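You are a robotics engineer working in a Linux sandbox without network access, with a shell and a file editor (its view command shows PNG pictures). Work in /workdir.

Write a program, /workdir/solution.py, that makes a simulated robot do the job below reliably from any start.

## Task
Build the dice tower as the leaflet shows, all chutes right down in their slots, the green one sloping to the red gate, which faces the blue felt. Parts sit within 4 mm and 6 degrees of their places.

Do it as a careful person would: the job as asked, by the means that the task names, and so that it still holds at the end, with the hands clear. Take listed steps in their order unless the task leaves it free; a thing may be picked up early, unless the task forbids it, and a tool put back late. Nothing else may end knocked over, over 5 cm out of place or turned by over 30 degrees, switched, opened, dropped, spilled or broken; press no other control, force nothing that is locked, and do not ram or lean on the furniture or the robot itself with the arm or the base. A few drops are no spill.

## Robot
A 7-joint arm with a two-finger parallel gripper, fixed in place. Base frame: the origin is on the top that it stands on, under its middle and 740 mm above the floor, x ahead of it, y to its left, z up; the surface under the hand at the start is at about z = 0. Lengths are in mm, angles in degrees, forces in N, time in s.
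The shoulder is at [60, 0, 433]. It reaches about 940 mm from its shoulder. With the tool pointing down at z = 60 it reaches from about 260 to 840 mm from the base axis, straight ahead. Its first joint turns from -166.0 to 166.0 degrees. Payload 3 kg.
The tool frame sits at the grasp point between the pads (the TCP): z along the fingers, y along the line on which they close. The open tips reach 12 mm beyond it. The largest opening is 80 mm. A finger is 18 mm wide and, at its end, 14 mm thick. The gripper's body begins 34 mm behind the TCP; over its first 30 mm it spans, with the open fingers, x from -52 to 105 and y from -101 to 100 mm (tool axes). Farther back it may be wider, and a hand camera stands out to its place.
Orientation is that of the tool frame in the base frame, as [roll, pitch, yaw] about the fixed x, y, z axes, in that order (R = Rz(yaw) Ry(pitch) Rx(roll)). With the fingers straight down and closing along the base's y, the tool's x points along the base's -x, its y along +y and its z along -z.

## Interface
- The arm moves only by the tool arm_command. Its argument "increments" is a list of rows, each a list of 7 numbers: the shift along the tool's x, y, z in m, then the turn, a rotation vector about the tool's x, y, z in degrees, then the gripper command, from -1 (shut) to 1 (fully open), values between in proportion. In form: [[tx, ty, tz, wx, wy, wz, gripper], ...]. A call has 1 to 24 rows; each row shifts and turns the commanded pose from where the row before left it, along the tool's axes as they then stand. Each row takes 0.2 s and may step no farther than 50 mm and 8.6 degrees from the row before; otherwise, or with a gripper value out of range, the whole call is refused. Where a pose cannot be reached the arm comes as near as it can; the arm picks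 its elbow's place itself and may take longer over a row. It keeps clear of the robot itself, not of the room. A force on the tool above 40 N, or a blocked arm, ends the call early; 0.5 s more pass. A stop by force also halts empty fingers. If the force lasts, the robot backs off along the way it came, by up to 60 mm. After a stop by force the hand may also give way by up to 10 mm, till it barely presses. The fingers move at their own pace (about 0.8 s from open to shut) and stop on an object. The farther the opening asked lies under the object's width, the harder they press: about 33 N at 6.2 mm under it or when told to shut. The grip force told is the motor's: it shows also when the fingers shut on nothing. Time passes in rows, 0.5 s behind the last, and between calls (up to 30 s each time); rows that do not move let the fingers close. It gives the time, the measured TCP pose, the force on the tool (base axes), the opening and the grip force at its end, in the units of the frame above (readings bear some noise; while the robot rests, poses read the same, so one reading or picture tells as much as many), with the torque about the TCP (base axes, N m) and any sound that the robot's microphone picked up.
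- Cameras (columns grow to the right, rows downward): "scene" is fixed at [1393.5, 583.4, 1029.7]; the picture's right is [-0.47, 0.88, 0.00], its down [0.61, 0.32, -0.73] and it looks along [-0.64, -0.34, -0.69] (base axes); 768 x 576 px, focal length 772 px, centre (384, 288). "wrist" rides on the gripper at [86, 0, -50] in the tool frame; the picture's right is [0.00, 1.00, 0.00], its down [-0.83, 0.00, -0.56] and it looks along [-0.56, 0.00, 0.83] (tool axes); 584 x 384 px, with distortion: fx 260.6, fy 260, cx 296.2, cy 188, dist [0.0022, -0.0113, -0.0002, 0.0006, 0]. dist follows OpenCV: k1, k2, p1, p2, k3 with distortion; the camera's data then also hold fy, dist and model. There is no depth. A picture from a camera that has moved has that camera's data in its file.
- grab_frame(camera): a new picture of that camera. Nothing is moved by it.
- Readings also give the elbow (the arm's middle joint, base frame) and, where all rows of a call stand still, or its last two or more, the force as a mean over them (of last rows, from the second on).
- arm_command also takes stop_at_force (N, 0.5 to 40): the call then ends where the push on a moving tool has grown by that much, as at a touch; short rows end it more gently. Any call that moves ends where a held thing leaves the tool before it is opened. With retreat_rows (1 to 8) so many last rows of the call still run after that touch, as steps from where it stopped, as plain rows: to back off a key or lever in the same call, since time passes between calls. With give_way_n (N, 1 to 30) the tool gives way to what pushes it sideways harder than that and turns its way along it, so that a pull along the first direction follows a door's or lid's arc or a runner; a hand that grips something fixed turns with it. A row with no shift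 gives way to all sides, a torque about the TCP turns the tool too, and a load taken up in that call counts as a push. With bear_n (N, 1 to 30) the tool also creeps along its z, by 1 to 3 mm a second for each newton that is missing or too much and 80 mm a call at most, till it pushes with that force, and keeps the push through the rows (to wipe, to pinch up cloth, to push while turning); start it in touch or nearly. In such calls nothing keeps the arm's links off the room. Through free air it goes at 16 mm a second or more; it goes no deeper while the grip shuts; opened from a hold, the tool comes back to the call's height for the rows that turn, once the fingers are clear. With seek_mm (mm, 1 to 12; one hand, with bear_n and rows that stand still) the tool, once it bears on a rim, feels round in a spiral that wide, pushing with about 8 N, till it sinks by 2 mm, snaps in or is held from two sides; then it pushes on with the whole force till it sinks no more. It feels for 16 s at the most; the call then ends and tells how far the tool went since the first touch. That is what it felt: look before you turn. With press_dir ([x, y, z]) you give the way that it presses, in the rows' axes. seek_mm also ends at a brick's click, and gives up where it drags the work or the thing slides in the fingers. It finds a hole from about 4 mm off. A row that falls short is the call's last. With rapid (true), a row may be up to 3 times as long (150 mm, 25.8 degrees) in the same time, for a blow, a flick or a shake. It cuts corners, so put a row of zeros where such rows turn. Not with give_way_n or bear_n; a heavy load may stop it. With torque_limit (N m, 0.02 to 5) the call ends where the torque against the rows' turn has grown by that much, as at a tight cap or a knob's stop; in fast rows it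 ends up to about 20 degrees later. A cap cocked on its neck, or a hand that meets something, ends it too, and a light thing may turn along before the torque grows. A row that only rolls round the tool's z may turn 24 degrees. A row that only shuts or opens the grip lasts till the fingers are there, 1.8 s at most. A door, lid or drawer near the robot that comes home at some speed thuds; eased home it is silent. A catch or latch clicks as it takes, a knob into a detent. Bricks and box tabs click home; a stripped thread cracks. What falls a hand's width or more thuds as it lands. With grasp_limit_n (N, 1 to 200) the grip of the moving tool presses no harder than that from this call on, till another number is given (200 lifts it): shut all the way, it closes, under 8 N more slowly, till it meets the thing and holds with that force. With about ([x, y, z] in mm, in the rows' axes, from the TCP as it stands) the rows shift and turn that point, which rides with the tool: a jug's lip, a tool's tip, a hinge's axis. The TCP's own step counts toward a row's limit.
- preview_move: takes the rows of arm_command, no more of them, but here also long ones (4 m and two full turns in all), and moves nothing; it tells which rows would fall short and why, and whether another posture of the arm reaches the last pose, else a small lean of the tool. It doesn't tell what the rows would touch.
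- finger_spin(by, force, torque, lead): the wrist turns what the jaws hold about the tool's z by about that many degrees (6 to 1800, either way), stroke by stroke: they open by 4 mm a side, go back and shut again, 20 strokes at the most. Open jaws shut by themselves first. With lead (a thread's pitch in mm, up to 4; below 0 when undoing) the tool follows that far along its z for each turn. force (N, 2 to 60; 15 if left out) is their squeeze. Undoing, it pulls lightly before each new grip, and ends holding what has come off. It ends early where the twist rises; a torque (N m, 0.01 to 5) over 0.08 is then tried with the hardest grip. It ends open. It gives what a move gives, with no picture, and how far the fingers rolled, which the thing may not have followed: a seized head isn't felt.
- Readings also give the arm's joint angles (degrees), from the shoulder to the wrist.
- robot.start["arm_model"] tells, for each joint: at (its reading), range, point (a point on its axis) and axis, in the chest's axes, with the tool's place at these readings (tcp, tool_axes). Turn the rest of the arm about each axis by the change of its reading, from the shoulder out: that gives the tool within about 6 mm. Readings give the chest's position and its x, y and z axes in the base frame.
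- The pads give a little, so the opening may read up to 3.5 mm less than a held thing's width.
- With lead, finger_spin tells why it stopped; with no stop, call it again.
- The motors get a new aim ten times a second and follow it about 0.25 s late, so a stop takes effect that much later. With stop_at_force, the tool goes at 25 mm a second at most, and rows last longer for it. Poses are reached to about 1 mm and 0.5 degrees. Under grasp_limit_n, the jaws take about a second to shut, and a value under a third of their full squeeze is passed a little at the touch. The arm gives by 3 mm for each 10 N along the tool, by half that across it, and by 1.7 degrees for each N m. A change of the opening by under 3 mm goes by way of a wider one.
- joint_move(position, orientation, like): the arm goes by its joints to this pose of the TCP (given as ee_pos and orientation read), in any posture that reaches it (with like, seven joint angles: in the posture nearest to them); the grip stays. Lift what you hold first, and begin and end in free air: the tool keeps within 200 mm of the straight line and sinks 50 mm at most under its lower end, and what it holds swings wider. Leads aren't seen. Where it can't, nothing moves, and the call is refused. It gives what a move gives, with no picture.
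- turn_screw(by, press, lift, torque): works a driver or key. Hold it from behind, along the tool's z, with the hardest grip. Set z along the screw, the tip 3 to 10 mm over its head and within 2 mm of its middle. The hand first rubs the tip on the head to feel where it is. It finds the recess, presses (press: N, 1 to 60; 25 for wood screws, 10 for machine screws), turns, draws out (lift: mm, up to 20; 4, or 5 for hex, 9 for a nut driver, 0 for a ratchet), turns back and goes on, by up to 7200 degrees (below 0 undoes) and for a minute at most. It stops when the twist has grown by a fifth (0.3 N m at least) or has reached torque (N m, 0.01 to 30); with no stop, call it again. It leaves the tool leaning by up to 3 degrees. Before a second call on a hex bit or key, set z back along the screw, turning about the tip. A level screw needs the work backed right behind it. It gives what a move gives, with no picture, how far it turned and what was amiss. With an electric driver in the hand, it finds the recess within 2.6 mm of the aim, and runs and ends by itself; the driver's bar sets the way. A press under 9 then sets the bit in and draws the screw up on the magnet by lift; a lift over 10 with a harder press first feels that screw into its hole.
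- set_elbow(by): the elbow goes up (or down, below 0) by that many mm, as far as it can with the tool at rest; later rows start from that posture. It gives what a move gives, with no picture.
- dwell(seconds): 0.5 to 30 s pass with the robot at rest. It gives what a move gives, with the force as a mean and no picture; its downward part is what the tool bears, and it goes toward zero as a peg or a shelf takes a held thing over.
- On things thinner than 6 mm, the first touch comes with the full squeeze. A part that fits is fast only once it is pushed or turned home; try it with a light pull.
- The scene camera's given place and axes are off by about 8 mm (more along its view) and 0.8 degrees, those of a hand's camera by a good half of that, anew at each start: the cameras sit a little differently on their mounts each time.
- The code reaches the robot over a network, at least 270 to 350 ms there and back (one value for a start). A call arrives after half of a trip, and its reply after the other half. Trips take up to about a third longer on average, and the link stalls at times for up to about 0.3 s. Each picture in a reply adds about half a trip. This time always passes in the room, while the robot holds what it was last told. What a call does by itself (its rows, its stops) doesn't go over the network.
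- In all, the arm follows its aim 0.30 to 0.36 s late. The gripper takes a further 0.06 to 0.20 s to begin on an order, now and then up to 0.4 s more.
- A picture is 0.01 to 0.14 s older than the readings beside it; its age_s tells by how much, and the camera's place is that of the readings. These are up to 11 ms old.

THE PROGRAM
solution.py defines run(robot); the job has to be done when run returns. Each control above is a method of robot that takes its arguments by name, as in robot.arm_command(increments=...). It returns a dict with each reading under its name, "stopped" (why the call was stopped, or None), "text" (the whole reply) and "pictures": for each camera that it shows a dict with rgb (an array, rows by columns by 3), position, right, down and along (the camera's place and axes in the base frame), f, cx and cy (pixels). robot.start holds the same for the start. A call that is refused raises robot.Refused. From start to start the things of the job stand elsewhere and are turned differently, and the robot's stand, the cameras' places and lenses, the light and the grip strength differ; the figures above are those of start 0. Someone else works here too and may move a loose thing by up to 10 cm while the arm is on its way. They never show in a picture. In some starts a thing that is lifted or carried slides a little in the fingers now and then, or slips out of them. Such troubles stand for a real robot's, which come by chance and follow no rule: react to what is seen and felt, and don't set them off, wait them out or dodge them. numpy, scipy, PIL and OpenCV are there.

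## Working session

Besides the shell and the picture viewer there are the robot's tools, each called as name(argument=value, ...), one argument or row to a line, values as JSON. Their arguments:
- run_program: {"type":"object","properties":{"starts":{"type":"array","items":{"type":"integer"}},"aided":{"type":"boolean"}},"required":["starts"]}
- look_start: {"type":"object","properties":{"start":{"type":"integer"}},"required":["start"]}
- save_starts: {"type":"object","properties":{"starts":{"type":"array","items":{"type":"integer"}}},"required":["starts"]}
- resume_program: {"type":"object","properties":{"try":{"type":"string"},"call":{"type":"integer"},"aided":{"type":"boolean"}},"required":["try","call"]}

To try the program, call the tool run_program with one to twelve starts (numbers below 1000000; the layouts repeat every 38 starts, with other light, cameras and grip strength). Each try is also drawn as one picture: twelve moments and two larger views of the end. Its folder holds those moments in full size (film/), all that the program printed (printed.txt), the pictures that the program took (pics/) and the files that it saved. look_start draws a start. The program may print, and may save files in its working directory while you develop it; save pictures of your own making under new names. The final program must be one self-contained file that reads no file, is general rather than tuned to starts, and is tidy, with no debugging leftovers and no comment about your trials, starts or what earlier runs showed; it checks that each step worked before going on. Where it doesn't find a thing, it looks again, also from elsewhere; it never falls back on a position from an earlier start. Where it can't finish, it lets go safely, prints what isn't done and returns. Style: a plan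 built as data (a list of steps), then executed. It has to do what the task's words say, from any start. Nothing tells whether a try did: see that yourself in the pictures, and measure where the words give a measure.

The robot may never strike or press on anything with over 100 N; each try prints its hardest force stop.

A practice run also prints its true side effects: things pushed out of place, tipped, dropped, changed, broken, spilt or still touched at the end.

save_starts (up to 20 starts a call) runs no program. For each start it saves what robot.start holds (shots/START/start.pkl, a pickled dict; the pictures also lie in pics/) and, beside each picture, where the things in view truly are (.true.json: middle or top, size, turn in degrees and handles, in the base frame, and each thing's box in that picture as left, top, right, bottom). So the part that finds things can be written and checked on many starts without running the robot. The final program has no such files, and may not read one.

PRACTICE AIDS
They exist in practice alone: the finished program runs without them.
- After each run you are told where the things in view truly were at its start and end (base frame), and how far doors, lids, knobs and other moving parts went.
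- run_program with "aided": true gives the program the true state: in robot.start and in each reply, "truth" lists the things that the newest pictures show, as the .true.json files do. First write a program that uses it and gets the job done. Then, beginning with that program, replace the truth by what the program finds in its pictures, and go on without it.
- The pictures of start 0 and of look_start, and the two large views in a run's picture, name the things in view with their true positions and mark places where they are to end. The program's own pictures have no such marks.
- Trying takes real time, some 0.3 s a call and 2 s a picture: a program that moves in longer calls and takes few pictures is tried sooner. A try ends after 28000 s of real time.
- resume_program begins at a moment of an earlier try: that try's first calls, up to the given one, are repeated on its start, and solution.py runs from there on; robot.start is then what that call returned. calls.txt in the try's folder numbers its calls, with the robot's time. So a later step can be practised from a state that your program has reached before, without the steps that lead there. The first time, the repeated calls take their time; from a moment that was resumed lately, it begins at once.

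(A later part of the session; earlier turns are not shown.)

```bash
cd /workdir; cat src/e_*.py
```

```text
# --------------------------------------------------------------------------------- pictures

MOUNT = shift(86.1, 0, -50.2) @ ry(-34.2) @ rz(90)      # the wrist camera's nominal place on the tool


def ramp(value, low, high):
    return np.clip((value - low) / (high - low), 0, 1)


def log_colour(rgb):
    """Log brightness, and log red and blue against green."""
    logs = np.log(cv2.GaussianBlur(rgb, (0, 0), 0.7) + 6)
    return np.stack([logs.mean(2), logs[..., 0] - logs[..., 1], logs[..., 2] - logs[..., 1]], 2)


def table_colour(rgb):
    colour = log_colour(rgb).reshape(-1, 3)
    warm = colour[:, 1] - colour[:, 2]
    bright = colour[:, 0] > np.percentile(colour[:, 0], 30)
    return np.median(colour[bright & (warm > 0.28) & (warm < 0.7)], 0)


class Picture:
    """A picture with its camera. `tool` is the tool's pose, for pictures from the wrist."""

    def __init__(self, data, correction, q, opening, on_wrist, white=None):
        self.rgb = np.asarray(data["rgb"], np.float32)
        axes = Rotation.from_matrix(np.array([data["right"], data["down"], data["along"]]).T).as_matrix()
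        self.given = frame(axes, data["position"])
        self.correction, self.q, self.opening = correction, q, opening
        self.tool = self.given @ inv(MOUNT) if on_wrist else None
        self.focal = np.array([data["f"], data.get("fy", data["f"])])
        self.centre = np.array([data["cx"], data["cy"]]) - 0.5
        self.lens = data.get("dist", np.zeros(5))
        self.white = table_colour(self.rgb) if white is None else white
        self.free = self.unobstructed()
        self.maps = None

    @property
    def pose(self):
        return self.given @ self.correction

    def project(self, points):
        local = (points - self.pose[:3, 3]) @ self.pose[:3, :3]
        x, y = (np.clip(local[..., i] / np.maximum(local[..., 2], 1), -2, 2) for i in (0, 1))
        k1, k2, p1, p2, k3 = self.lens
        r2 = x * x + y * y
        scale = 1 + r2 * (k1 + r2 * (k2 + r2 * k3))
        bent = np.stack([x * scale + 2 * p1 * x * y + p2 * (r2 + 2 * x * x),
                         y * scale + p1 * (r2 + 2 * y * y) + 2 * p2 * x * y], -1)
        return np.where(local[..., 2:] > 1, bent * self.focal + self.centre, -99)

    def unobstructed(self):
        """1 where the picture shows the room, 0 on the robot and along the border."""
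        free = np.zeros(self.rgb.shape[:2], np.uint8)
        free[3:-3, 3:-3] = 1
        if self.tool is not None:
            for side, sections in itertools.product((-1, 1), (((10, -1, 15), (-11, -1, 15)),
                                                               ((-9, 4, 16), (-27, 10, 28), (-45, 10, 28)))):
                corners = [(x, side * (self.opening / 2 + y), z) for z, *ys in sections for y in ys for x in (-11, 11)]
                hull = cv2.convexHull(self.project(apply(self.tool, corners)).round().astype(np.int32))
                cv2.fillConvexPoly(free, hull, 0)
            return free
        links = chain(np.array([self.q]))
        balls = np.vstack([place_balls(link, own)[0] for link, own in zip(links, BALLS)]
                          + [place_balls(links.tool, finger_balls(self.opening))[0]]
                          + [(*SHOULDER[:2], z, 80) for z in range(150, 500, 70)])
        depths = np.maximum((balls[:, :3] - self.pose[:3, 3]) @ self.pose[:3, 2], 50)
        for at, radius in zip(self.project(balls[:, :3]), (balls[:, 3] + 18) * self.focal[0] / depths):
            cv2.circle(free, tuple(int(v) for v in at), int(radius), 0, -1)
        return free

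    def block(self, points):
        """Leaves the area that some points span out of all searches."""
        ahead = points[(points - self.pose[:3, 3]) @ self.pose[:3, 2] > 30]
        if len(ahead) > 2:
            cv2.fillConvexPoly(self.free, cv2.convexHull(self.project(ahead).astype(np.int32)), 0)

    def index(self, pixels):
        height, width = self.free.shape
        return (np.clip(pixels[..., 1] + 0.5, 0, height - 1).astype(int),
                np.clip(pixels[..., 0] + 0.5, 0, width - 1).astype(int))

    def colours(self):
        """How well each pixel fits each name in COLOURS, judged against the table's wood."""
        if self.maps is None:
            light, red, blue = np.moveaxis(log_colour(self.rgb) - self.white + [0, 0.16, -0.25], 2, 0)
            neutral = 1 - ramp(np.abs(red - blue), 0.2, 0.32)
            maps = {"blue": ramp(blue - red, 0.3, 0.5), "green": ramp(np.minimum(-red, 0.1 - blue), 0.1, 0.25),
                    "yellow": ramp(-blue, 0.45, 0.65) * ramp(red, -0.1, 0.05) * (1 - ramp(red, 0.4, 0.55)),
                    "red": ramp(red + 0.4 * blue, 0.3, 0.5)}
            neutral = neutral * (1 - maps["green"])
            maps["wood"] = ramp(red - blue, 0.16, 0.3) * (1 - maps["yellow"]) * (1 - maps["red"])
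            maps["brown"] = maps["wood"] * ramp(red, 0.17, 0.24)
            maps["table"] = maps["wood"] - maps["brown"]
            maps["sand"] = ramp(-red, -0.135, -0.105) * ramp(red, 0, 0.04) * ramp(-blue, 0.03, 0.1) * (1 - maps["yellow"])
            around = cv2.blur(light, (25, 25))
            maps["grey"] = neutral * (1 - ramp(light, -0.25, 0.05))
            maps["white"] = neutral * ramp(light, -0.35, 0.05)
            maps["stone"] = neutral * np.maximum(ramp(light, -0.3, 0), ramp(light - around, 0.05, 0.25))
            maps["dark"] = ramp(cv2.blur(light, (11, 11)) - light, 0.02, 0.2)
            maps["ground"] = np.maximum(maps["wood"], maps["grey"] * ramp(blue - red, 0.02, 0.08))
            self.maps = np.stack([maps[name] for name in COLOURS]).astype(np.float32)
        return self.maps


# ------------------------------------------------------------- finding things by their colours

COLOURS = ("blue", "green", "yellow", "red", "wood", "brown", "table", "sand", "grey", "white", "stone", "dark", "ground")


def grid(xs, ys, zs):
    return np.array(list(itertools.product(*(np.atleast_1d(v) for v in (xs, ys, zs)))), float)


def border(x, y, z, count=5):
    """Points round a rectangle of given half sizes."""
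    share = np.linspace(-0.85, 0.85, count)
    return np.r_[grid(share * x, (-y, y), z), grid((-x, x), share * y, z)]


class Sign:
    """How a thing looks: groups of (colour, weight, points). A weight below 0 speaks against it there.

    The very first point, with its colour, is the key that picks the places worth trying.
    """

    def __init__(self, *groups, turns=360):
        self.turns = turns
        self.points = np.concatenate([points for _, _, points in groups])
        self.colours = np.concatenate([[COLOURS.index(name)] * len(points) for name, _, points in groups])
        self.weights = np.concatenate([[weight / len(points)] * len(points) for _, weight, points in groups])

    def match(self, poses, pictures):
        """How well the pictures agree with each pose, 0 to 1; what none of them shows counts for little."""
        out = []
        for some in np.array_split(poses, 1 + len(poses) // 2000):
            points = self.points @ some[:, :3, :3].transpose(0, 2, 1) + some[:, None, :3, 3]
            total, seen = 0.0, 0.0
            for picture in pictures:
                at = picture.index(picture.project(points))
                value = picture.colours()[(self.colours, *at)]
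                total = total + np.where(self.weights < 0, 1 - value, value) * picture.free[at]
                seen = seen + picture.free[at]
            agreement = np.where(seen > 0, total / np.maximum(seen, 1), np.where(self.weights < 0, 0.6, 0.3))
            out.append(agreement @ np.abs(self.weights) / np.abs(self.weights).sum())
        return np.concatenate(out)

    def clues(self, pictures, around, radius, step, heights):
        """Points on a grid round a place, and for each picture how strongly it shows the key colour there."""
        offsets = np.arange(-radius, radius + 1, step)
        cells = grid(around[0] + offsets, around[1] + offsets, heights)
        maps = [cv2.dilate(picture.colours()[self.colours[0]], np.ones((5, 5))) * picture.free for picture in pictures]
        return cells, np.array([shown[picture.index(picture.project(cells))] for shown, picture in zip(maps, pictures)])

    def spot(self, pictures, around, radius, levels=(0.0,), step=10.0):
        """The upright pose within a radius of a place that fits the pictures best, and how well."""
        cells, strength = self.clues(pictures, around, radius, step, levels[0] + self.points[0, 2])
        cells = cells[strength.max(0) > 0.5]
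        if not len(cells):
            return None, 0.0
        turns = spin(2, np.arange(0, self.turns, 7.5))
        poses = frame(turns, cells[::1 + len(cells) // 1500, None] - turns @ self.points[0]).reshape(-1, 4, 4)
        rng = np.random.default_rng(0)
        for spread in (0.6, 0.35, 0.2, 0.1):
            best = poses[np.argsort(-self.match(poses, pictures))[:40]]
            poses = np.repeat(best, 25, 0) @ twist(rng.normal(0, spread, (25 * len(best), 6)) * [step, step, 0, 0, 0, 7.5])
            poses[:, 2, 3] = rng.choice(levels, len(poses))
            poses = np.r_[best, poses]
        quality = self.match(poses, pictures)
        return poses[quality.argmax()], quality.max()

    def seek(self, pictures, around, radius, stances):
        """Like spot, for a thing that may lie in any way; the stances are the likeliest."""
        cells, strength = self.clues(pictures, around, radius, 8.0, (4, 18, 32, 50, 75, 100))
        cells = cells[(strength > 0.5).sum(0) >= min(2, len(pictures))]
        if not len(cells):
            return None, 0.0
        rng, count = np.random.default_rng(0), 40000
        body = self.points[self.weights > 0]
        lean = rng.normal(0, 1, (count, 6)) * rng.choice((4, 12, 90), (count, 1)) * [0, 0, 0, 1, 1, 0]
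        poses = frame(spin(2, rng.uniform(0, 360, count)), rng.choice(cells, count)) @ twist(lean) @ rng.choice(stances, count)
        poses = poses @ frame(np.eye(3), -rng.choice(body, count))
        for spread in 7 * 0.8 ** np.arange(12):
            lowest = (poses[:, 2, :3] @ body.T).min(1) + poses[:, 2, 3]
            poses[:, 2, 3] += np.clip(lowest, 2, 40) - lowest
            quality = self.match(poses, pictures)
            best = poses[np.argsort(-quality)[:int(20 + 25 * spread)]]
            moves = twist(rng.normal(0, spread, (20 * len(best), 6)) * rng.choice((0.2, 1), (20 * len(best), 6)))
            poses = np.r_[best, np.repeat(best, 20, 0) @ shift(*body.mean(0)) @ moves @ shift(*-body.mean(0))]
        return best[0], quality.max()


def span(half, count):
    return np.linspace(-half, half, count)


def on_board(xs, heights):
    return apply(BOARD, grid(xs, 0, heights))


SIGNS = {
    "leaflet": Sign(("blue", 1, on_board((130, 102, 158), (68, 46, 90))),
                    ("white", 2, np.r_[on_board(span(200, 9), (6, 287)), on_board((-203, 203), span(130, 7) + 148)]),
                    ("white", 1, on_board(span(180, 6), span(110, 4) + 148)),
                    ("yellow", 0.3, on_board(55 + span(8, 2), 68 + span(10, 2))),
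                    ("white", -2, np.r_[on_board(span(200, 7), 312), on_board((-224, 224), span(130, 6) + 148)]),
                    ("wood", 1, grid(span(200, 9), -108, 0))),
    "base": Sign(("blue", 3, grid((45, 1, 23, 67, 89), (0, -34, -17, 17, 34), 10)),
                 ("brown", 2, np.r_[border(42, 45, 28), grid(span(15, 2), span(15, 2), 28)] + TOWER[:3, 3] * X),
                 ("wood", 1, np.r_[grid(45 + span(50, 6), (-48, 48), 28), grid(103, span(40, 4), 28)]),
                 ("dark", 1, np.r_[grid(span(15, 4), (-31, 31), 27), grid((-31, 31), span(20, 4), 27)] - 55 * X),
                 ("table", 1.5, border(116, 61, 14, 7))),
    "chute tray": Sign(("green", 1.5, grid((55, 27, 41, 69, 83), 75, (58, 48, 68))),
                       ("yellow", 2, grid(55 + span(30, 5), (5, -65), (30, 42))),
                       ("wood", 1, grid(55 + span(22, 3), (40, -30), 18)),
                       ("grey", 1.5, border(108, 113, 8)), ("wood", 1.5, border(136, 141, 4))),
    "wall tray": Sign(("red", 2, grid((-55, -81, -29), -65, (100, 80, 155, 175))),
                      ("blue", 1.5, grid(-55 + span(26, 4), 5, (100, 155, 165, 175))),
                      ("grey", 1.5, border(108, 113, 8)), ("wood", 1.5, border(136, 141, 4))),
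    "crown": Sign(("stone", 3, np.r_[grid(33.5, 0, 27), border(33.5, 33.5, 27, 7), grid((-33, 33), (-33, 33), 29)]),
                  ("stone", -1.5, grid(span(13, 3), span(13, 3), 16)),
                  ("stone", -2, border(51, 51, 16)), ("ground", 1, border(58, 58, 8)), turns=90),
}


def silhouette(shape, colour):
    """The sign of a part seen from any side: its colour within its outline, and none of that just outside."""
    if shape is CROWN:
        return Sign((colour, 2, np.r_[border(36, 36, 5), border(33, 33, 16), border(33, 33, 26, 3)]),
                    (colour, -1, np.r_[border(52, 52, 15), grid(span(10, 2), span(10, 2), 15)]))
    edge = np.flatnonzero(shape.points[:, 1] > 2)
    edge = edge[::len(edge) // 36]
    rim, out = shape.points[edge] * [1, 0, 1], shape.first_normal[edge]
    face = grid(span(shape.half[0] - 10, 3), 0, shape.middle[2] + span(shape.half[2] - 10, 5))
    inside, outside = np.r_[face, rim - 3 * out], rim + 3 * out
    return Sign((colour, 1, inside[shape.contains(inside)]), (colour, -1, outside[~shape.contains(outside)]))


# ---------------------------------------------------------------- measuring things by their edges


class Thing:
    """A solid in the room. While it is held, its pose is given in the tool's frame."""

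    def __init__(self, name, shape, pose=None, held=False):
        self.name, self.shape, self.pose, self.held = name, shape, pose, held

    def seen_at(self, picture):
        if not self.held:
            return self.pose
        return (tool_pose(picture.q) if picture.tool is None else picture.tool) @ self.pose

    def box(self, margin=0.0):
        return self.pose @ shift(*self.shape.middle), self.shape.half + margin


Edges = namedtuple("Edges", "offsets strengths by_thing by_camera pixels normals")


def find_edges(picture, thing, others, pivot, reach):
    """Looks across a thing's visible edges for steps in colour, up to `reach` pixels to either side."""
    shape, pose, camera = thing.shape, thing.seen_at(picture), picture.pose
    eye = apply(inv(pose), camera[:3, 3])
    sight = unit(eye - shape.points)
    facing = np.stack([(sight * shape.first_normal).sum(1), (sight * shape.second_normal).sum(1)])
    points = apply(pose, shape.points)
    pixels = picture.project(points)
    tangents = picture.project(points + shape.tangents @ pose[:3, :3].T * 0.5) - pixels
    scale = picture.focal[0] / np.linalg.norm(eye - shape.points, axis=1)
    sliver = (facing.min(0) > 0) & (facing.min(0) * 5 * scale < 2)
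    keep = np.flatnonzero((facing.max(0) > 0) & ~sliver & (picture.free[picture.index(pixels)] > 0)
                          & (np.linalg.norm(tangents, axis=1) > 0.12 * scale))
    for other in [thing] + [o for o in others if o is not thing and o.pose is not None]:
        to_other = inv(other.seen_at(picture))
        keep = keep[~other.shape.hides(apply(to_other, camera[:3, 3]), apply(to_other, points[keep]))]
    if not len(keep):
        return None
    points, pixels, tangents = points[keep], pixels[keep], unit(tangents[keep])
    normals = np.c_[-tangents[:, 1], tangents[:, 0]]

    across = np.arange(-reach - 1, reach + 1.01, 0.5)
    at = (pixels[:, None, None] + across[:, None, None] * normals[:, None, None]
          + np.array([-1.2, 0, 1.2])[:, None] * tangents[:, None, None]).astype(np.float32)
    flat = at.reshape(len(keep), -1, 2)
    profile = cv2.remap(picture.rgb, flat[..., 0], flat[..., 1], cv2.INTER_CUBIC, borderMode=cv2.BORDER_REPLICATE)
    profile = profile.reshape(len(keep), len(across), 3, 3).mean(2)
    step = np.linalg.norm(profile[:, 2:] - profile[:, :-2], axis=2)
    before, here, after = step[:, :-2], step[:, 1:-1], step[:, 2:]
    offsets = across[2:-2] + 0.25 * (before - after) / np.minimum(before - 2 * here + after, -1e-6)
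    contrast = here / (profile[:, 2:-2].mean(2) + 40)
    strengths = contrast ** 2 / (contrast ** 2 + 0.07 ** 2) * ((here >= before) & (here > after))
    strengths *= picture.free[picture.index(at[:, 2:-2, 1])]
    order = np.argsort(-strengths, axis=1)[:, :int(2 + reach / 2)]
    offsets, strengths = np.take_along_axis(offsets, order, 1), np.take_along_axis(strengths, order, 1)

    local = apply(inv(camera), points)
    slope = np.c_[normals * picture.focal, -(normals * picture.focal * local[:, :2]).sum(1) / local[:, 2]] / local[:, 2:]
    own = slope @ camera[:3, :3].T @ pose[:3, :3]
    return Edges(np.where(strengths > 0, offsets, 99), strengths,
                 np.c_[own, np.radians(np.cross(shape.points[keep] - pivot, own))],
                 -np.c_[slope, np.radians(np.cross(local, slope))], pixels, normals)


def gather(pictures, thing, others, pivot, reach):
    found = [e for e in (find_edges(p, thing, others, pivot, reach) for p in pictures) if e is not None]
    return Edges(*map(np.concatenate, zip(*found))) if found else None


def agreement(edges, moves, width):
    """How well the steps found agree with edges moved by so many pixels (rows: proposals)."""
    table = np.arange(-64, 64.01, 0.25)
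    value = (edges.strengths[:, None] * np.exp(-0.5 * ((table[:, None] - edges.offsets[:, None]) / width) ** 2)).max(2)
    column = np.clip((moves + 64.125) * 4, 0, len(table) - 1).astype(int)
    return value[np.arange(len(value)), column].mean(1)


def search(edges, doubt):
    """The change of pose, within the doubt about it, that lays most edges on steps."""
    rng = np.random.default_rng(0)
    pick = rng.permutation(len(edges.offsets))[:500]
    edges = Edges(*(field[pick] for field in edges))
    tries = np.r_[np.zeros((1, 6)), rng.normal(0, 1.2, (5000, 6))]
    size = np.sqrt(np.mean((edges.by_thing * doubt) ** 2, 0)) + 1e-6
    for width in (2.2, 1.5, 1.0, 0.7, 0.6):
        value = agreement(edges, tries * doubt @ edges.by_thing.T, width) - 0.002 * (tries ** 2).sum(1)
        best = tries[np.argsort(-value)[:40]]
        tries = np.r_[best, np.repeat(best, 50, 0) + rng.normal(0, 1, (2000, 6)) * np.minimum(0.5, 0.5 * width / size)]
    return best[0] * doubt


def nearest_steps(edges, moves, width):
    """For each edge point: the miss to its likeliest step, and the weight that it deserves."""
    miss = edges.offsets - moves[:, None]
    weight = edges.strengths / (1 + (miss / width) ** 2) ** 2
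    best = weight.argmax(1)[:, None]
    return np.take_along_axis(miss, best, 1)[:, 0], np.take_along_axis(weight, best, 1)[:, 0]


Fit = namedtuple("Fit", "quality count moved spread")


def fit(pictures, thing, others, doubt, pivot=(0, 0, 0)):
    """Moves a thing to where its edges are seen; `doubt` is how far off it may be along and round its axes."""
    doubt, pivot = np.array(doubt, float) + 1e-4, np.array(pivot, float)
    start, total = thing.pose @ shift(*pivot), np.zeros(6)
    edges = gather(pictures, thing, others, pivot, 2)
    if edges is None:
        return Fit(0.0, 0, total, doubt)
    reach = np.percentile(np.linalg.norm(edges.by_thing * doubt, axis=1), 90) * 2.5
    for rounds in ((min(reach, 40), 6) if reach > 12 else (reach,) if reach > 1.5 else ()):
        edges = gather(pictures, thing, others, pivot, int(rounds + 2))
        if edges is not None:
            total += search(edges, doubt * min(1, rounds / reach))
            thing.pose = start @ twist(total) @ shift(*-pivot)
    for width in (1.2, 0.8):
        edges = gather(pictures, thing, others, pivot, 4)
        if edges is None:
            return Fit(0.0, 0, total, doubt)
        change = np.zeros(6)
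        for _ in range(8):
            miss, weight = nearest_steps(edges, edges.by_thing @ change, width)
            information = edges.by_thing.T * weight @ edges.by_thing + np.diag(doubt ** -2)
            change += np.linalg.solve(information, edges.by_thing.T @ (weight * miss) - (total + change) / doubt ** 2)
        total += change
        thing.pose = start @ twist(total) @ shift(*-pivot)
    quality = agreement(edges, (edges.by_thing @ change)[None], 0.8)[0]
    return Fit(quality, len(miss), total, np.sqrt(np.diag(np.linalg.inv(information))))


def best_fit(pictures, thing, poses, others, doubts, pivot=(0, 0, 0)):
    """Fits a thing from each of some poses, once for each doubt; gives the best pose reached and its quality."""
    results = []
    for pose in poses:
        trial = Thing(thing.name, thing.shape, pose, thing.held)
        quality = [fit(pictures, trial, others, doubt, pivot).quality for doubt in doubts][-1]
        results.append((trial.pose, quality))
    return max(results, key=lambda result: result[1])


def calibrate(pictures, thing, correction):
    """Finds the camera's true place on its mount, together with a thing that stands on the table."""
    doubt = np.array([6, 6, 9, 0.6, 0.6, 0.6, 30, 30, 0.02, 0.005, 0.005, 10])
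    rough = []
    for picture in pictures:
        single = Thing(thing.name, thing.shape, thing.pose)
        fit([picture], single, [], (7, 7, 7, 0.4, 0.4, 2))
        rough.append(inv(picture.pose) @ single.pose)

    def mismatch(x):
        place = thing.pose @ twist(x[6:])
        return np.r_[np.concatenate([untwist(inv(place) @ p.given @ twist(x[:6]) @ seen) * [1, 1, 1, 2, 2, 2]
                                     for p, seen in zip(pictures, rough)]), 0.5 * x / doubt]

    x = least_squares(mismatch, np.zeros(12), loss="soft_l1").x
    correction[:] = twist(x[:6])
    thing.pose = thing.pose @ shift(x[6], x[7]) @ rz(x[11])
    for width in (2.0, 1.2, 0.8, 0.8):
        edges = gather(pictures, thing, [], np.zeros(3), 5)
        slopes = np.c_[edges.by_camera, edges.by_thing]
        known, change = np.r_[untwist(correction), np.zeros(6)], np.zeros(12)
        for _ in range(8):
            miss, weight = nearest_steps(edges, slopes @ change, width)
            change += np.linalg.solve(slopes.T * weight @ slopes + np.diag(doubt ** -2),
                                      slopes.T @ (weight * miss) - (known + change) / doubt ** 2)
        correction[:] = correction @ twist(change[:6])
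        thing.pose = thing.pose @ shift(*change[6:8]) @ rz(change[11])
    return [fit([p], Thing(thing.name, thing.shape, thing.pose), [], np.zeros(6)).quality for p in pictures]
```

```bash
cd /workdir; cat src/g_*.py
```

```text
# ------------------------------------------------------------------- knowing the work place

SHAPES = {"base": BASE, "leaflet": LEAFLET, "chute tray": CHUTE_TRAY, "wall tray": WALL_TRAY, "crown": CROWN,
          "first side wall": SIDE_WALL, "second side wall": SIDE_WALL, "green chute": LONG_CHUTE,
          "first yellow chute": SHORT_CHUTE, "second yellow chute": SHORT_CHUTE,
          "red wall": RED_WALL, "blue wall": BLUE_WALL}
# The tray that a plate comes on, and its slot in that tray's rack.
RACKS = {"first side wall": ("chute tray", -55, -65), "second side wall": ("chute tray", -55, 5),
         "green chute": ("chute tray", 55, 75), "first yellow chute": ("chute tray", 55, 5),
         "second yellow chute": ("chute tray", 55, -65),
         "red wall": ("wall tray", -55, -65), "blue wall": ("wall tray", -55, 5)}
TRAYS = ("chute tray", "wall tray")
PAINT = {SIDE_WALL: "sand", LONG_CHUTE: "green", SHORT_CHUTE: "yellow", RED_WALL: "red", BLUE_WALL: "blue", CROWN: "stone"}
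DOWN = ry(180)
RAISED = (-15, 0, 115, 0, 105, 0)          # joints 2 to 7 with the hand high and the elbow over the shoulder
# Sets of views, each a choice of turns from the outward direction, of elevations and of distances.
WIDE_VIEWS = [((0, 25, -25), (75, 62, 50, 40), (400, 470, 340)), ((90, -90, 60, -60, 120, -120), (60, 50, 40), (400, 470, 340))]
CLOSE_VIEWS = [((0, 25, -25), (85, 72, 55, 40), (200, 250, 310)), ((80, 110, 50), (55, 65, 42), (200, 250, 310)),
               ((-80, -110, -50), (55, 65, 42), (200, 250, 310))]


def up(mm):
    return shift(0, 0, mm)


def viewpoint(target, azimuth, elevation, distance):
    """The tool pose from which the wrist camera looks at a point."""
    return shift(*target) @ rz(azimuth) @ ry(90 + elevation) @ rz(90) @ up(-distance) @ inv(MOUNT)


def outward(point, *turns):
    """Compass directions, counted from the one that leads from the shoulder to a point."""
    return [heading(point - SHOULDER) + turn for turn in turns]


def lying(shape):
    """The ways in which a part can lie on the table, with its top toward x."""
    return [ry(90) @ rz(turn) for turn in ((90, -90, 0, 180) if shape is CROWN else (90, -90))]


def covering_balls(shape, pose):
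    radius = max(10.0, shape.half.min())
    axes = [middle + span(max(half - radius / 2, 0), int(np.ceil(half / radius)))
            if half > radius else middle for middle, half in zip(shape.middle, shape.half)]
    centres = apply(pose, grid(*axes))
    return np.c_[centres, np.full(len(centres), radius)]


class Room:
    """Keeps track of where the things are, looks at them, and moves the arm between them."""

    def __init__(self, robot):
        self.hand = Hand(robot)
        self.things = {name: Thing(name, shape) for name, shape in SHAPES.items()}
        self.correction = {"wrist": np.eye(4), "scene": np.eye(4)}
        self.white = {}
        self.margin = 25.0
        self.limits = []
        self.racked = set(RACKS)
        self.built = []

    # ---- what is where

    @property
    def tower(self):
        return self.things["base"].pose @ TOWER

    def known(self, without=()):
        return [thing for thing in self.things.values() if thing.pose is not None and thing.name not in without]

    def table_frame(self):
        """From the kit's row on the table: x leads from tray to tray, y toward the leaflet (a mirrored frame will do)."""
        first, second, leaflet = (self.things[name].pose[:3, 3] for name in (*TRAYS, "leaflet"))
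        along = unit(second - first)
        back = unit(leaflet - first - along * ((leaflet - first) @ along))
        return frame(np.array([along, back, Z]).T, first)

    def fence(self):
        """Boxes behind the leaflet and past both trays: the arm stays over the table, for walls may stand there."""
        table = self.table_frame()
        leaflet, tray = (apply(inv(table), self.things[name].pose[:3, 3]) for name in ("leaflet", TRAYS[1]))
        return [(table @ shift(x, y), np.full(3, 2000.0))
                for x, y in ((0, leaflet[1] + 2230), (-2400, 0), (tray[0] + 2400, 0))]

    def boxes(self, without=()):
        out = list(self.limits)
        for thing in self.known(without):
            if thing.shape is LEAFLET:
                out.append((thing.pose @ BOARD @ shift(0, 60, 148), np.array([210, 60, 150]) + self.margin + 3))
            elif thing.name in TRAYS:
                out.append((thing.pose @ up(6), np.array([125, 130, 6]) + self.margin))
                out.append((thing.pose @ shift(-55, -30, 13), np.array([37, 48, 13]) + self.margin))
            elif not thing.held:
                out.append(thing.box(self.margin))
        return out

    def in_hand(self):
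        return next((thing for thing in self.known() if thing.held), None)

    def load(self):
        part = self.in_hand()
        return np.r_[finger_balls(self.hand.opening), covering_balls(part.shape, part.pose) if part else NO_LOAD]

    def set_pose(self, name, pose):
        """Notes a thing's new place, and that of all that stands in it."""
        thing = self.things[name]
        for part, (tray, x, y) in RACKS.items():
            if tray == name and part in self.racked:
                self.things[part].pose = pose @ shift(x, y, TRAY_FLOOR)
        if name == "base":
            for part in self.built:
                self.things[part].pose = pose @ inv(thing.pose) @ self.things[part].pose
        thing.pose = pose

    def ground(self, point):
        """The height of the table, or of the floor of a tray, under a point."""
        on_tray = any((np.abs(apply(inv(self.things[tray].pose), point)[:2]) < (120, 125)).all() for tray in TRAYS)
        return TRAY_FLOOR if on_tray else 0.0

    def is_clear(self, points, without):
        """Whether some points all lie above the table and outside the things on it."""
        return points[:, 2].min() > 0 and not any(thing.shape.contains(apply(inv(thing.pose), points)).any()
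                                                  for thing in self.known([without]))

    # ---- moving and looking

    def go(self, q):
        for margin in (30.0, 15.0):
            way = route(self.hand.q, q, self.boxes(), self.load(), margin)
            if way:
                for posture in way:
                    self.hand.hop(posture)
                self.hand.rest()
                return
        raise Trouble("no free way for the arm")

    def picture(self, camera="wrist", data=None):
        data = data or self.hand.order("grab_frame", camera=camera)["pictures"][camera]
        return Picture(data, self.correction[camera], self.hand.q, self.hand.opening, camera == "wrist",
                       self.white.get(camera))

    def look(self, target, azimuths, elevations, distances, thing=None):
        """Takes a wrist picture of a point from the handiest of the given views; earlier ones are preferred."""
        boxes, load, best, posture = self.boxes(), self.load(), -np.inf, None
        views = [(0.01 * i + 0.06 * j + 0.12 * k, viewpoint(target, azimuth, elevation, distance))
                 for (i, azimuth), (j, elevation), (k, distance)
                 in itertools.product(enumerate(azimuths), enumerate(elevations), enumerate(distances))]
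        for cost, pose in sorted(views, key=lambda view: view[0]):
            if worth(1.0) - cost < best:
                break
            cost += max(0, 1 - room_at([pose], boxes, load) / 22)
            value, _, q = best_posture([[pose]], boxes, self.hand.q, load, step=7.0)
            if thing is not None and value - cost > best:
                cost += 1.5 * self.hidden_share(thing, (pose @ MOUNT)[:3, 3])
            if value - cost > best:
                best, posture = value - cost, q
        if posture is None:
            raise OutOfReach("no place to look from")
        self.go(posture)
        return self.picture()

    def hidden_share(self, thing, eye):
        points = apply(thing.pose, thing.shape.points[::7])
        hidden = np.zeros(len(points), bool)
        for other in self.known([thing.name]):
            if not other.held:
                hidden |= other.shape.hides(apply(inv(other.pose), eye), apply(inv(other.pose), points))
        return hidden.mean()

    def measure(self, name, pictures, doubt, enough, pivot=(0, 0, 0)):
        """Refines a thing's place by its edges, if they are found well enough; tells whether they were."""
        thing = self.things[name]
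        found = Thing(name, thing.shape, thing.pose, thing.held)
        result = fit(pictures, found, self.known([name]), doubt, pivot)
        if result.quality >= enough:
            self.set_pose(name, found.pose)
        return result.quality >= enough

    def confirm_base(self, picture):
        """Tells whether a picture shows the base near its place; a small change counts only in part."""
        before = self.things["base"].pose
        if not self.measure("base", [picture], (1.5, 1.5, 0, 0, 0, 0.7), 0.45, TOWER[:3, 3]):
            return False
        distance, angle = gap(before @ TOWER, self.tower)
        if distance < 3 and angle < 1.5:
            self.set_pose("base", before)
            self.measure("base", [picture], (0.15, 0.15, 0, 0, 0, 0.12), 0.0, TOWER[:3, 3])
        return True

    # ---- finding the kit

    def mask_leaflet(self, pictures):
        """Keeps the leaflet's drawings from being taken for the parts that they show."""
        pose = self.things["leaflet"].pose
        for picture in pictures if pose is not None else ():
            picture.block(apply(pose, on_board(span(210, 9), span(148, 7) + 148)))

    def survey(self):
        """Finds the large things in the scene camera's pictures, with the arm raised out of their way."""
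        hand, start = self.hand, self.hand.robot.start["pictures"]["scene"]
        pictures = [self.picture("scene", start)]
        self.white["scene"] = pictures[0].white
        eye, along = pictures[0].pose[:3, 3], pictures[0].pose[:3, 2]
        middle = eye - along * eye[2] / along[2]
        area = middle + grid(span(480, 17), span(480, 17), (0, 160))

        def in_view(q):
            view = Picture(start, np.eye(4), q, 80, False, self.white["scene"])
            return view.free[view.index(view.project(area))].mean()

        hand.move(up(max(0, 440 - hand.aim[2, 3])) @ hand.aim)
        wanted = ["leaflet", "base", *TRAYS]
        raised = sorted((np.r_[azimuth, RAISED] for azimuth in outward(middle, 0, 30, -30)), key=in_view, reverse=True)
        for q, enough in zip(raised, (0.75, 0.7, 0.58)):
            hand.hop(q)
            hand.rest()
            pictures.append(self.picture("scene"))
            for name in list(wanted):
                pose, quality = SIGNS[name].spot(pictures, middle, 700)
                trace("spot", name, quality)
                if quality > enough:
                    self.set_pose(name, pose)
                    wanted.remove(name)
                self.mask_leaflet(pictures)
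            if not wanted:
                self.limits = self.fence()
                return
        raise Trouble("cannot find the " + " and the ".join(wanted))

    def overview(self, point, turns=(0, 45, -45, 90, -90)):
        picture = self.look(point, outward(point, *turns), (75, 62, 50), (400, 470, 340))
        self.white.setdefault("wrist", picture.white)
        return picture

    def locate(self, name):
        """Finds a thing near its last known place from above, and measures it roughly."""
        thing = self.things[name]
        centre = apply(thing.pose, thing.shape.middle)
        pictures = []
        for turns in ((0, 45, -45, 90, -90), (70, 110, 140), (-70, -110, -140)):
            pictures.append(self.overview(centre, turns))
            if name != "leaflet":
                self.mask_leaflet(pictures[-1:])
            pose, quality = SIGNS[name].spot(pictures, centre, 200, step=7.0)
            trace("spot", name, quality)
            if quality > 0.55:
                found = Thing(name, thing.shape, pose)
                if fit(pictures, found, [], (5, 5, 0, 0, 0, 2.5)).quality > 0.45 or quality > 0.72:
                    self.set_pose(name, found.pose)
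                    return pictures
        raise Trouble(f"cannot find the {name}")

    def spot_crown(self, picture, around, radius):
        self.mask_leaflet([picture])
        pose, quality = SIGNS["crown"].spot([picture], around, radius, (TRAY_FLOOR, 0), step=7.0)
        trace("spot crown", quality)
        if quality < 0.8:
            return False
        pose, _ = SIGNS["crown"].spot([picture], pose[:3, 3], 50, (self.ground(pose[:3, 3]),), step=4.0)
        self.things["crown"].pose = pose
        return self.measure("crown", [picture], (3, 3, 0, 0, 0, 3), 0.3)

    def calibrate_camera(self):
        """Measures the wrist camera's mount on the base, then finds all things again with that camera."""
        base = self.things["base"]
        self.correction["wrist"][:] = np.eye(4)
        overviews = self.locate("base")
        target = apply(base.pose, (-25, 0, 28))
        pictures = [self.look(target, outward(target, *turns), elevations, (165, 200, 240))
                    for turns, elevations in (((0, 20, -20), (85, 75)), ((80, 100, 60), (60, 70)),
                                              ((-80, -100, -60), (60, 70)), ((0, 25, -25), (42, 50)))]
        quality = calibrate(pictures, base, self.correction["wrist"])
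        trace("calibrate", quality, untwist(self.correction["wrist"]))
        if min(quality) < 0.35:
            raise Trouble("the pictures of the base do not agree")
        self.locate("leaflet")
        overviews = self.locate("wall tray") + overviews + self.locate("chute tray")
        any(self.spot_crown(picture, self.things["wall tray"].pose[:3, 3], 420) for picture in overviews)
        self.margin, self.limits = 2.0, self.fence()


    # ---- finding a part that has gone astray

    def seek_in(self, part, views, around, radius):
        """Takes such of some views as the arm can reach; if they show the part, notes its rough pose and returns them."""
        pictures = []
        for turns, elevations, distances in views:
            with contextlib.suppress(OutOfReach):
                pictures.append(self.look(around, outward(around, *turns), elevations, distances))
        if len(pictures) < 2:
            return None
        alike = [apply(other.pose, other.shape.points) for other in self.known([part.name]) if other.shape is part.shape]
        if part.shape is BLUE_WALL:
            alike.append(apply(self.things["base"].pose, np.c_[FELT, np.full(4, 10)]))
        searched = [copy.copy(picture) for picture in pictures]
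        for picture in searched:
            picture.free = picture.free.copy()
            for points in alike:
                picture.block(points)
        self.mask_leaflet(searched)
        pose, quality = silhouette(part.shape, PAINT[part.shape]).seek(searched, around, radius,
                                                                      lying(part.shape) + [np.eye(4), DOWN])
        trace("seek", part.name, quality, pose is not None and apply(pose, part.shape.middle))
        if quality < 0.6:
            return None
        part.pose = pose
        return pictures

    def inspect(self, part):
        """Measures from close by how a part lies; returns the pictures, or None and forgets its pose if it isn't there."""
        middle = part.shape.middle
        pictures = self.seek_in(part, CLOSE_VIEWS, apply(part.pose, middle), 90)
        if pictures:
            turned = [part.pose @ shift(*middle) @ turn @ shift(*-middle) for turn in (rx(0), rx(180), ry(180), rz(180))]
            part.pose, quality = best_fit(pictures, part, turned, self.known([part.name]), ([2.5] * 6, [1] * 6), middle)
            trace("inspect", quality, apply(part.pose, middle), part.pose[2, :3])
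            if quality > 0.52:
                return pictures
        part.pose = None
        return None

    def seek(self, part, last_seen):
        """Finds a part wherever and however it lies: round the place where it was last seen, then all over the table."""
        pictures = self.inspect(part) if part.pose is not None else None
        for around in [last_seen] + [self.things[name].pose[:3, 3] for name in ("base", *TRAYS, "leaflet")]:
            if not pictures and self.seek_in(part, WIDE_VIEWS, around * [1, 1, 0], 320):
                pictures = self.inspect(part)
        if not pictures:
            raise Trouble(f"cannot find the {part.name}")
        return pictures
```

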